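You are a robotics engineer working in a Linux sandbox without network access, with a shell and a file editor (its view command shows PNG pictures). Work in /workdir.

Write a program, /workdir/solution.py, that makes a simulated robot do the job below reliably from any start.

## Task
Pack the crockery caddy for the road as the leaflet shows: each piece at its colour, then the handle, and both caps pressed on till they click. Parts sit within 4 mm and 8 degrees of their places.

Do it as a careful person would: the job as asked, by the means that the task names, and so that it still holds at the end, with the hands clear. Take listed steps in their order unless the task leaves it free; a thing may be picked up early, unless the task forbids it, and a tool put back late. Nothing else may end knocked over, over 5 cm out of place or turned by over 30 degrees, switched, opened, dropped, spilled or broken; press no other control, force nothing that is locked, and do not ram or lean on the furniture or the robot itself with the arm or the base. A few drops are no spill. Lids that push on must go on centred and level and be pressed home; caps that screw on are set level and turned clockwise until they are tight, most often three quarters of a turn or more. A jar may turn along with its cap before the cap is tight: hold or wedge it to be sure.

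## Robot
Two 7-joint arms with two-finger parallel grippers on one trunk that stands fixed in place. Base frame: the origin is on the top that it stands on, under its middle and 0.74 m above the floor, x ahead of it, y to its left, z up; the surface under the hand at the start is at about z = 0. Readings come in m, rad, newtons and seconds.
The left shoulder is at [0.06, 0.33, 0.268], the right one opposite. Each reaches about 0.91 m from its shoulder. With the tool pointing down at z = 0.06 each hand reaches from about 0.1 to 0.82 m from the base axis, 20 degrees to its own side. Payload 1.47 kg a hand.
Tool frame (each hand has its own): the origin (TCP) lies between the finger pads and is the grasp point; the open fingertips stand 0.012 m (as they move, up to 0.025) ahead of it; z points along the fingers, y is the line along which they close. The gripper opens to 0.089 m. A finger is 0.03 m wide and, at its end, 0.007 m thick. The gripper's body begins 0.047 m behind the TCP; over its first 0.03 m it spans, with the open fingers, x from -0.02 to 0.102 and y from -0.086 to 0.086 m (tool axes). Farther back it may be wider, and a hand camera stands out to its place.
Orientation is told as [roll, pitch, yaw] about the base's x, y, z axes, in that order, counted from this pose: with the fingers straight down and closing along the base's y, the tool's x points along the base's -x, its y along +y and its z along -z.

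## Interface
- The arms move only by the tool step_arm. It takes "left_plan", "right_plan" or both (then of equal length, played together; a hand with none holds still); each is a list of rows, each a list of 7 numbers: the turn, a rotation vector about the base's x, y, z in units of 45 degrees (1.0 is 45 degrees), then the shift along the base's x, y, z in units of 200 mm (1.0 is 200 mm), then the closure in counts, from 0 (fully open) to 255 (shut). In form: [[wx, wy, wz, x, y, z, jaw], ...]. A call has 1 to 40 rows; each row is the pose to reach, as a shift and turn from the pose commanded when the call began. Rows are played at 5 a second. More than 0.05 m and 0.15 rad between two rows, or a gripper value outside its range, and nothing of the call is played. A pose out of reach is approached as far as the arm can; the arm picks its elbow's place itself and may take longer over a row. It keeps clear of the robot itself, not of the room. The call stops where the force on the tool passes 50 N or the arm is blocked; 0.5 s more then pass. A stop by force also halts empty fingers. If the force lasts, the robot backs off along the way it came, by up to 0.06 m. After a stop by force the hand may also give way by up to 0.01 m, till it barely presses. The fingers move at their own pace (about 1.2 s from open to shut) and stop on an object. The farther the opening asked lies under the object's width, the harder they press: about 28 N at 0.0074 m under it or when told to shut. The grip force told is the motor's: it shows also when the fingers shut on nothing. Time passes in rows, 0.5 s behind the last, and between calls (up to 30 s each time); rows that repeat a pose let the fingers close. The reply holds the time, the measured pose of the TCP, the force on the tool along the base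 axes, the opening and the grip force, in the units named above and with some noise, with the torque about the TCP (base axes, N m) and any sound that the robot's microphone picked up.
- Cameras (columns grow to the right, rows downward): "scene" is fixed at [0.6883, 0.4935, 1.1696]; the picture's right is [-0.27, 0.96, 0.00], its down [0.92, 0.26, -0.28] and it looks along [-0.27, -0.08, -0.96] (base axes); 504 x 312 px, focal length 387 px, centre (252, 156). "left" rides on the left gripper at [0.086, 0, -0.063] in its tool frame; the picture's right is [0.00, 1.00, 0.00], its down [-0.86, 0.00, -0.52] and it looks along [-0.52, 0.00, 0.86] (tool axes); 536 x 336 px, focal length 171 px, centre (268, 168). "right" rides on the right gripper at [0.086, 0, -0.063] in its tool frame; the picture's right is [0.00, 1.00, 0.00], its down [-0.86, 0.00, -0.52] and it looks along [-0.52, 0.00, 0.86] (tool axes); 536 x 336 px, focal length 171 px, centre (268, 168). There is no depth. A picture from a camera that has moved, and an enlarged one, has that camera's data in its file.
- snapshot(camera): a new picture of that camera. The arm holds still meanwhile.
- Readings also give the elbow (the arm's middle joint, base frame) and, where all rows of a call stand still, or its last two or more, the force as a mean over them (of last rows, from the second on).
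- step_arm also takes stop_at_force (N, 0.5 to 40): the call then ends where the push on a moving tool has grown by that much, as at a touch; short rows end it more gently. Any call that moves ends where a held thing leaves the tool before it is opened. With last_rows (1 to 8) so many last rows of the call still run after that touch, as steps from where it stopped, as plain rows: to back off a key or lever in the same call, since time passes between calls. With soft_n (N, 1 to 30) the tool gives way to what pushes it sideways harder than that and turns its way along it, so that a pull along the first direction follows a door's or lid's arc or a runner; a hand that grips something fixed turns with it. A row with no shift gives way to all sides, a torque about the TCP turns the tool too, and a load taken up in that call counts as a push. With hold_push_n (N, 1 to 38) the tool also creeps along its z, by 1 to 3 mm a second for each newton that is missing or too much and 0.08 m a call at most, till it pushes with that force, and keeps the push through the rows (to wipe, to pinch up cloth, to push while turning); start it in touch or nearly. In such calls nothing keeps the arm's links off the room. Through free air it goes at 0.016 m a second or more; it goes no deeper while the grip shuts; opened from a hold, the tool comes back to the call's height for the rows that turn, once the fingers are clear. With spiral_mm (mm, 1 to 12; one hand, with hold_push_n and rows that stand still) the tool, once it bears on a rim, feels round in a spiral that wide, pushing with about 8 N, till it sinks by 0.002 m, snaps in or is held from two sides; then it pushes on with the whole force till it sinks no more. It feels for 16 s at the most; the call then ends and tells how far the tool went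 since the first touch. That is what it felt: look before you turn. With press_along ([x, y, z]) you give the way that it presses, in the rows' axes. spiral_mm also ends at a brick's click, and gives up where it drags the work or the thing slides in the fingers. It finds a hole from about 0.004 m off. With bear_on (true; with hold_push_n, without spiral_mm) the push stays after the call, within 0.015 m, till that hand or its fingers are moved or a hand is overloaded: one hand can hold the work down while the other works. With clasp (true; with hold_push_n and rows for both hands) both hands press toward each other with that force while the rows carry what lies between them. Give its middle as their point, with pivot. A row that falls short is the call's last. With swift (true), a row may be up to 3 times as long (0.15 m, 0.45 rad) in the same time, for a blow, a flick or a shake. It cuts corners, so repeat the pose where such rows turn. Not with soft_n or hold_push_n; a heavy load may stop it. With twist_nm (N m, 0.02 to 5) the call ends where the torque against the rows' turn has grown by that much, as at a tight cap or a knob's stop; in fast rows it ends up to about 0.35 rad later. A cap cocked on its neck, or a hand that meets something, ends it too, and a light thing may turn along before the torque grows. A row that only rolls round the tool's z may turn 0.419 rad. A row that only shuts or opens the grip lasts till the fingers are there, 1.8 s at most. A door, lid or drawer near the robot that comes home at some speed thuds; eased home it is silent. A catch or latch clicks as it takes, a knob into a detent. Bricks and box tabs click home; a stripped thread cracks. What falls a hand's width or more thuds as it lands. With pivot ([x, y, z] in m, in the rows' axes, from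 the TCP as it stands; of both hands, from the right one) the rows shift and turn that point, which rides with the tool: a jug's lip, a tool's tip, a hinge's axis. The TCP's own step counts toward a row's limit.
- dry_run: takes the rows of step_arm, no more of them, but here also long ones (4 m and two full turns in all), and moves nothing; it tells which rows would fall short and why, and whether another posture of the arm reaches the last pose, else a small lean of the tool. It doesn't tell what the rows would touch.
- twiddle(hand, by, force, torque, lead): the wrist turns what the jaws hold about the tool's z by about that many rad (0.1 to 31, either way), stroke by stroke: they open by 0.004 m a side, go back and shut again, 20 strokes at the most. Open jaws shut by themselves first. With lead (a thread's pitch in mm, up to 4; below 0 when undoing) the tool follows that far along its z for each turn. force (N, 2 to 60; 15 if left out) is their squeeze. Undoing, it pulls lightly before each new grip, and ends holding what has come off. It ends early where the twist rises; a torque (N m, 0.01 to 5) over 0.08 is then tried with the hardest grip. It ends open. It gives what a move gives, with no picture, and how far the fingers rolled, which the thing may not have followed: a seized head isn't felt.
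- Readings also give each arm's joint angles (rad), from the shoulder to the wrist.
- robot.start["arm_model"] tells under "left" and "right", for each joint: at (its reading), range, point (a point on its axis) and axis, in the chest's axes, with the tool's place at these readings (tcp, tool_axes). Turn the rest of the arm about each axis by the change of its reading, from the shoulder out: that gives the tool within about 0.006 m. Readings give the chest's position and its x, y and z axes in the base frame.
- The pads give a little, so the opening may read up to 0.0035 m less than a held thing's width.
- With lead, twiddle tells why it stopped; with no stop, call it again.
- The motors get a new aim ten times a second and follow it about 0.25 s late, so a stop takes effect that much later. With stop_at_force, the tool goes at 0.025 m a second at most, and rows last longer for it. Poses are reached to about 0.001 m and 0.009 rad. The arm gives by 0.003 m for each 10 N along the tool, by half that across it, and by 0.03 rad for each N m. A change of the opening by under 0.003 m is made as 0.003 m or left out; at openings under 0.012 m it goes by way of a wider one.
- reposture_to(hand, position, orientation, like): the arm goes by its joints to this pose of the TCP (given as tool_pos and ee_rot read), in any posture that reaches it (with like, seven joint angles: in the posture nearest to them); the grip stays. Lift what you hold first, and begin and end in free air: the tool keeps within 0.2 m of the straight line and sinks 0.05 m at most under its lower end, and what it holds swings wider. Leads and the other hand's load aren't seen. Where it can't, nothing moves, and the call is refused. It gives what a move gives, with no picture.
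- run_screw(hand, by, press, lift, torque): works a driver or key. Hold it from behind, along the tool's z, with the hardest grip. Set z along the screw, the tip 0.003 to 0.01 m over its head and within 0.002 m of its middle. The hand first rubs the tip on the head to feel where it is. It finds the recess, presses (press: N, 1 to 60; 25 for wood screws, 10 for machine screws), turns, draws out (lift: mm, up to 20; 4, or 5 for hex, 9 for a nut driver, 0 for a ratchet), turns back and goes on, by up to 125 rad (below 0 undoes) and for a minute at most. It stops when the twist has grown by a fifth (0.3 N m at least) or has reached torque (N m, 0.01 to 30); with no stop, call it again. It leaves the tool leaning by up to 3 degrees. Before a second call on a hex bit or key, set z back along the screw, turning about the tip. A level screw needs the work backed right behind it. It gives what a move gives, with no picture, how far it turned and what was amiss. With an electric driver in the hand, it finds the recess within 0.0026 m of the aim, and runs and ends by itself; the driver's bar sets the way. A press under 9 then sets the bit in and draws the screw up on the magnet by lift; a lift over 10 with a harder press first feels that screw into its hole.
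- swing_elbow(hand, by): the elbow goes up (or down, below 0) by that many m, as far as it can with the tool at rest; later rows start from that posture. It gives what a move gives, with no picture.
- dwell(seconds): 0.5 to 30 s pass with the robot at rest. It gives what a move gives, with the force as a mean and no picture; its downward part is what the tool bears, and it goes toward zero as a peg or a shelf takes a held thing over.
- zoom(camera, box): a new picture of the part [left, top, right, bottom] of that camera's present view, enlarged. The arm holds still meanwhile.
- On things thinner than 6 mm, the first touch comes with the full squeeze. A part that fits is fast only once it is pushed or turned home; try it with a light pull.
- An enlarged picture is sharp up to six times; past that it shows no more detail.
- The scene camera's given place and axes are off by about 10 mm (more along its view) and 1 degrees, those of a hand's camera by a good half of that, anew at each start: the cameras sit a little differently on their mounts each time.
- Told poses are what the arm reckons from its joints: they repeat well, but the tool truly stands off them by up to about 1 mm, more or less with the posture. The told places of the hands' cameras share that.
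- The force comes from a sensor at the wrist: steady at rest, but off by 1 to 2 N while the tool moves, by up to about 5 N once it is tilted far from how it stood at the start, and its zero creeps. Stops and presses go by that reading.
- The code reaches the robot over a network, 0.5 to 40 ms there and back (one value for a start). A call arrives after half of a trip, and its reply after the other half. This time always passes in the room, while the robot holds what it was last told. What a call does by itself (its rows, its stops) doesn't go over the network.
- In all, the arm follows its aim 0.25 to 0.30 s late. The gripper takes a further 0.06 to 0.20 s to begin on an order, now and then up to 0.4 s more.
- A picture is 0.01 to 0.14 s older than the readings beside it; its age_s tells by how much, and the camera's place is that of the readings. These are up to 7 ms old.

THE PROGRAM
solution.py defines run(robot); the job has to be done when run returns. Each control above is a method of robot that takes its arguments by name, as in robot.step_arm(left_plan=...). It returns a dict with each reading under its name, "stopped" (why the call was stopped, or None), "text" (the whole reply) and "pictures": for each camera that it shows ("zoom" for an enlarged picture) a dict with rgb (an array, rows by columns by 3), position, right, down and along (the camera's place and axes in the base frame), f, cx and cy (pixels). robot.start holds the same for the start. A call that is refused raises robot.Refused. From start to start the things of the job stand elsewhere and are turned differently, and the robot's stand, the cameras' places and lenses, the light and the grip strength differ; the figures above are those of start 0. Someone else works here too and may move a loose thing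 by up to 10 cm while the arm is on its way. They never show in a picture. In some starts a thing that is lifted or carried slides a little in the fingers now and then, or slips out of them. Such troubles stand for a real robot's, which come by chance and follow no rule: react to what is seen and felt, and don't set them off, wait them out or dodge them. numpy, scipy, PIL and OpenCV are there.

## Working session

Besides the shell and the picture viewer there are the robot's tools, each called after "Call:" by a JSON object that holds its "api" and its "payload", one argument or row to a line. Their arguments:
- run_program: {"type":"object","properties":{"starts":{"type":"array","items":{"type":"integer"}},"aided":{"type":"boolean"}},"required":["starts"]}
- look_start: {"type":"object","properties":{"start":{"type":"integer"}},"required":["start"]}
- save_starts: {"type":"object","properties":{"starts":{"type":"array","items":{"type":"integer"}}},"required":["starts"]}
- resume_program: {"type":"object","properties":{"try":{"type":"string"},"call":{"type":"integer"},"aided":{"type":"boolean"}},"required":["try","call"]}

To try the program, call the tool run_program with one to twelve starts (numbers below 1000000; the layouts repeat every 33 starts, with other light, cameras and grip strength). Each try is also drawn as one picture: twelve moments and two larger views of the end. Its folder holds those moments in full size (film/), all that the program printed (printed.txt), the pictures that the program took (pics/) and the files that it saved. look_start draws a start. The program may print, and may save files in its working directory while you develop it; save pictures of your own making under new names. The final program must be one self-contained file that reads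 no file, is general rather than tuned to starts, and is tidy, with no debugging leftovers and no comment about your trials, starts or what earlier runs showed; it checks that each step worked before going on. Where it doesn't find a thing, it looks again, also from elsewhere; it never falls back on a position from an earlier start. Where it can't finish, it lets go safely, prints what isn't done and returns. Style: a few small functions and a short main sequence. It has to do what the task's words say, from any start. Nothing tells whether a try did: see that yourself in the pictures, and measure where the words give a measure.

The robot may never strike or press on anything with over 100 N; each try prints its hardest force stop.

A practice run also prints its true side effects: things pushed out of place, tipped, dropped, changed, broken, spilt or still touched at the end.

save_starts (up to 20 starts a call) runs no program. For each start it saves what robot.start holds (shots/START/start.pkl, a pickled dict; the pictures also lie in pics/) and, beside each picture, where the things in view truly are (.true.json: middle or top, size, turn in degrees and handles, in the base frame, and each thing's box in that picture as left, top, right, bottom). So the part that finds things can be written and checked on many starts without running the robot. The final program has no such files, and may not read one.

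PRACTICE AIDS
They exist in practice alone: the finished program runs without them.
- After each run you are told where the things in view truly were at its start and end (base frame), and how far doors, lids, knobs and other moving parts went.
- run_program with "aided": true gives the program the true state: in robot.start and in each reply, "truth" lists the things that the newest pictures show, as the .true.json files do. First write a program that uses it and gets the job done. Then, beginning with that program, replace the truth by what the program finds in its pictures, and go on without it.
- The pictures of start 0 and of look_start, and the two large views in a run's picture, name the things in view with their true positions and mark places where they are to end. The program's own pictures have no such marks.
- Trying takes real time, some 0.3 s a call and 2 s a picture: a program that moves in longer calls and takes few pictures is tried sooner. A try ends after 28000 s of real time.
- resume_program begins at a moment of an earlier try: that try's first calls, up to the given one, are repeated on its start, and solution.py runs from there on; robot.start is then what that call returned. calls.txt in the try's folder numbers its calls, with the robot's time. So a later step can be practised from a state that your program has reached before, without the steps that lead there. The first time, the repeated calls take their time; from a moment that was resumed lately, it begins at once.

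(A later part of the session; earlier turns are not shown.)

View /workdir/v/a.png

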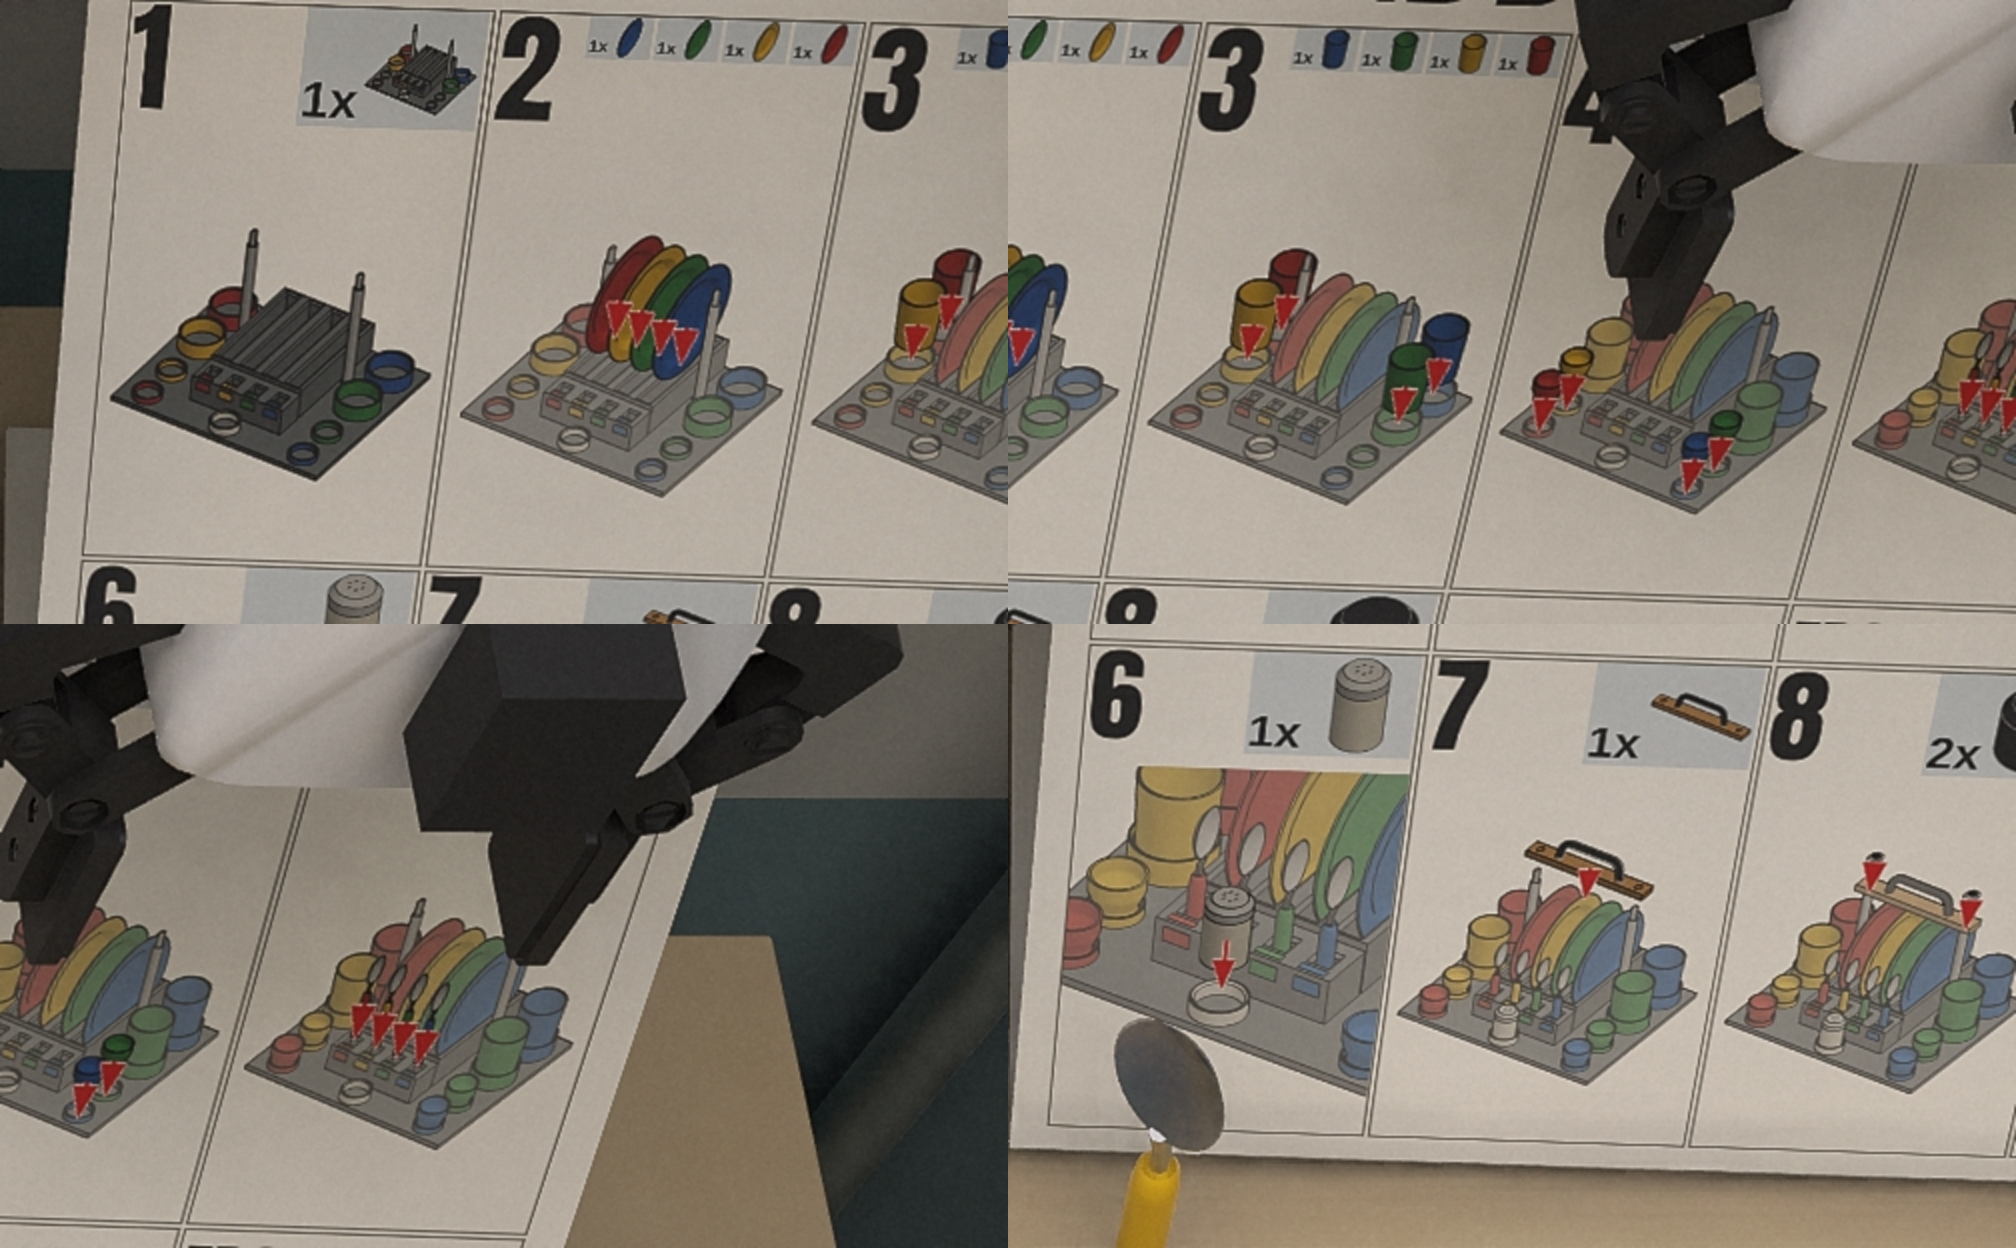

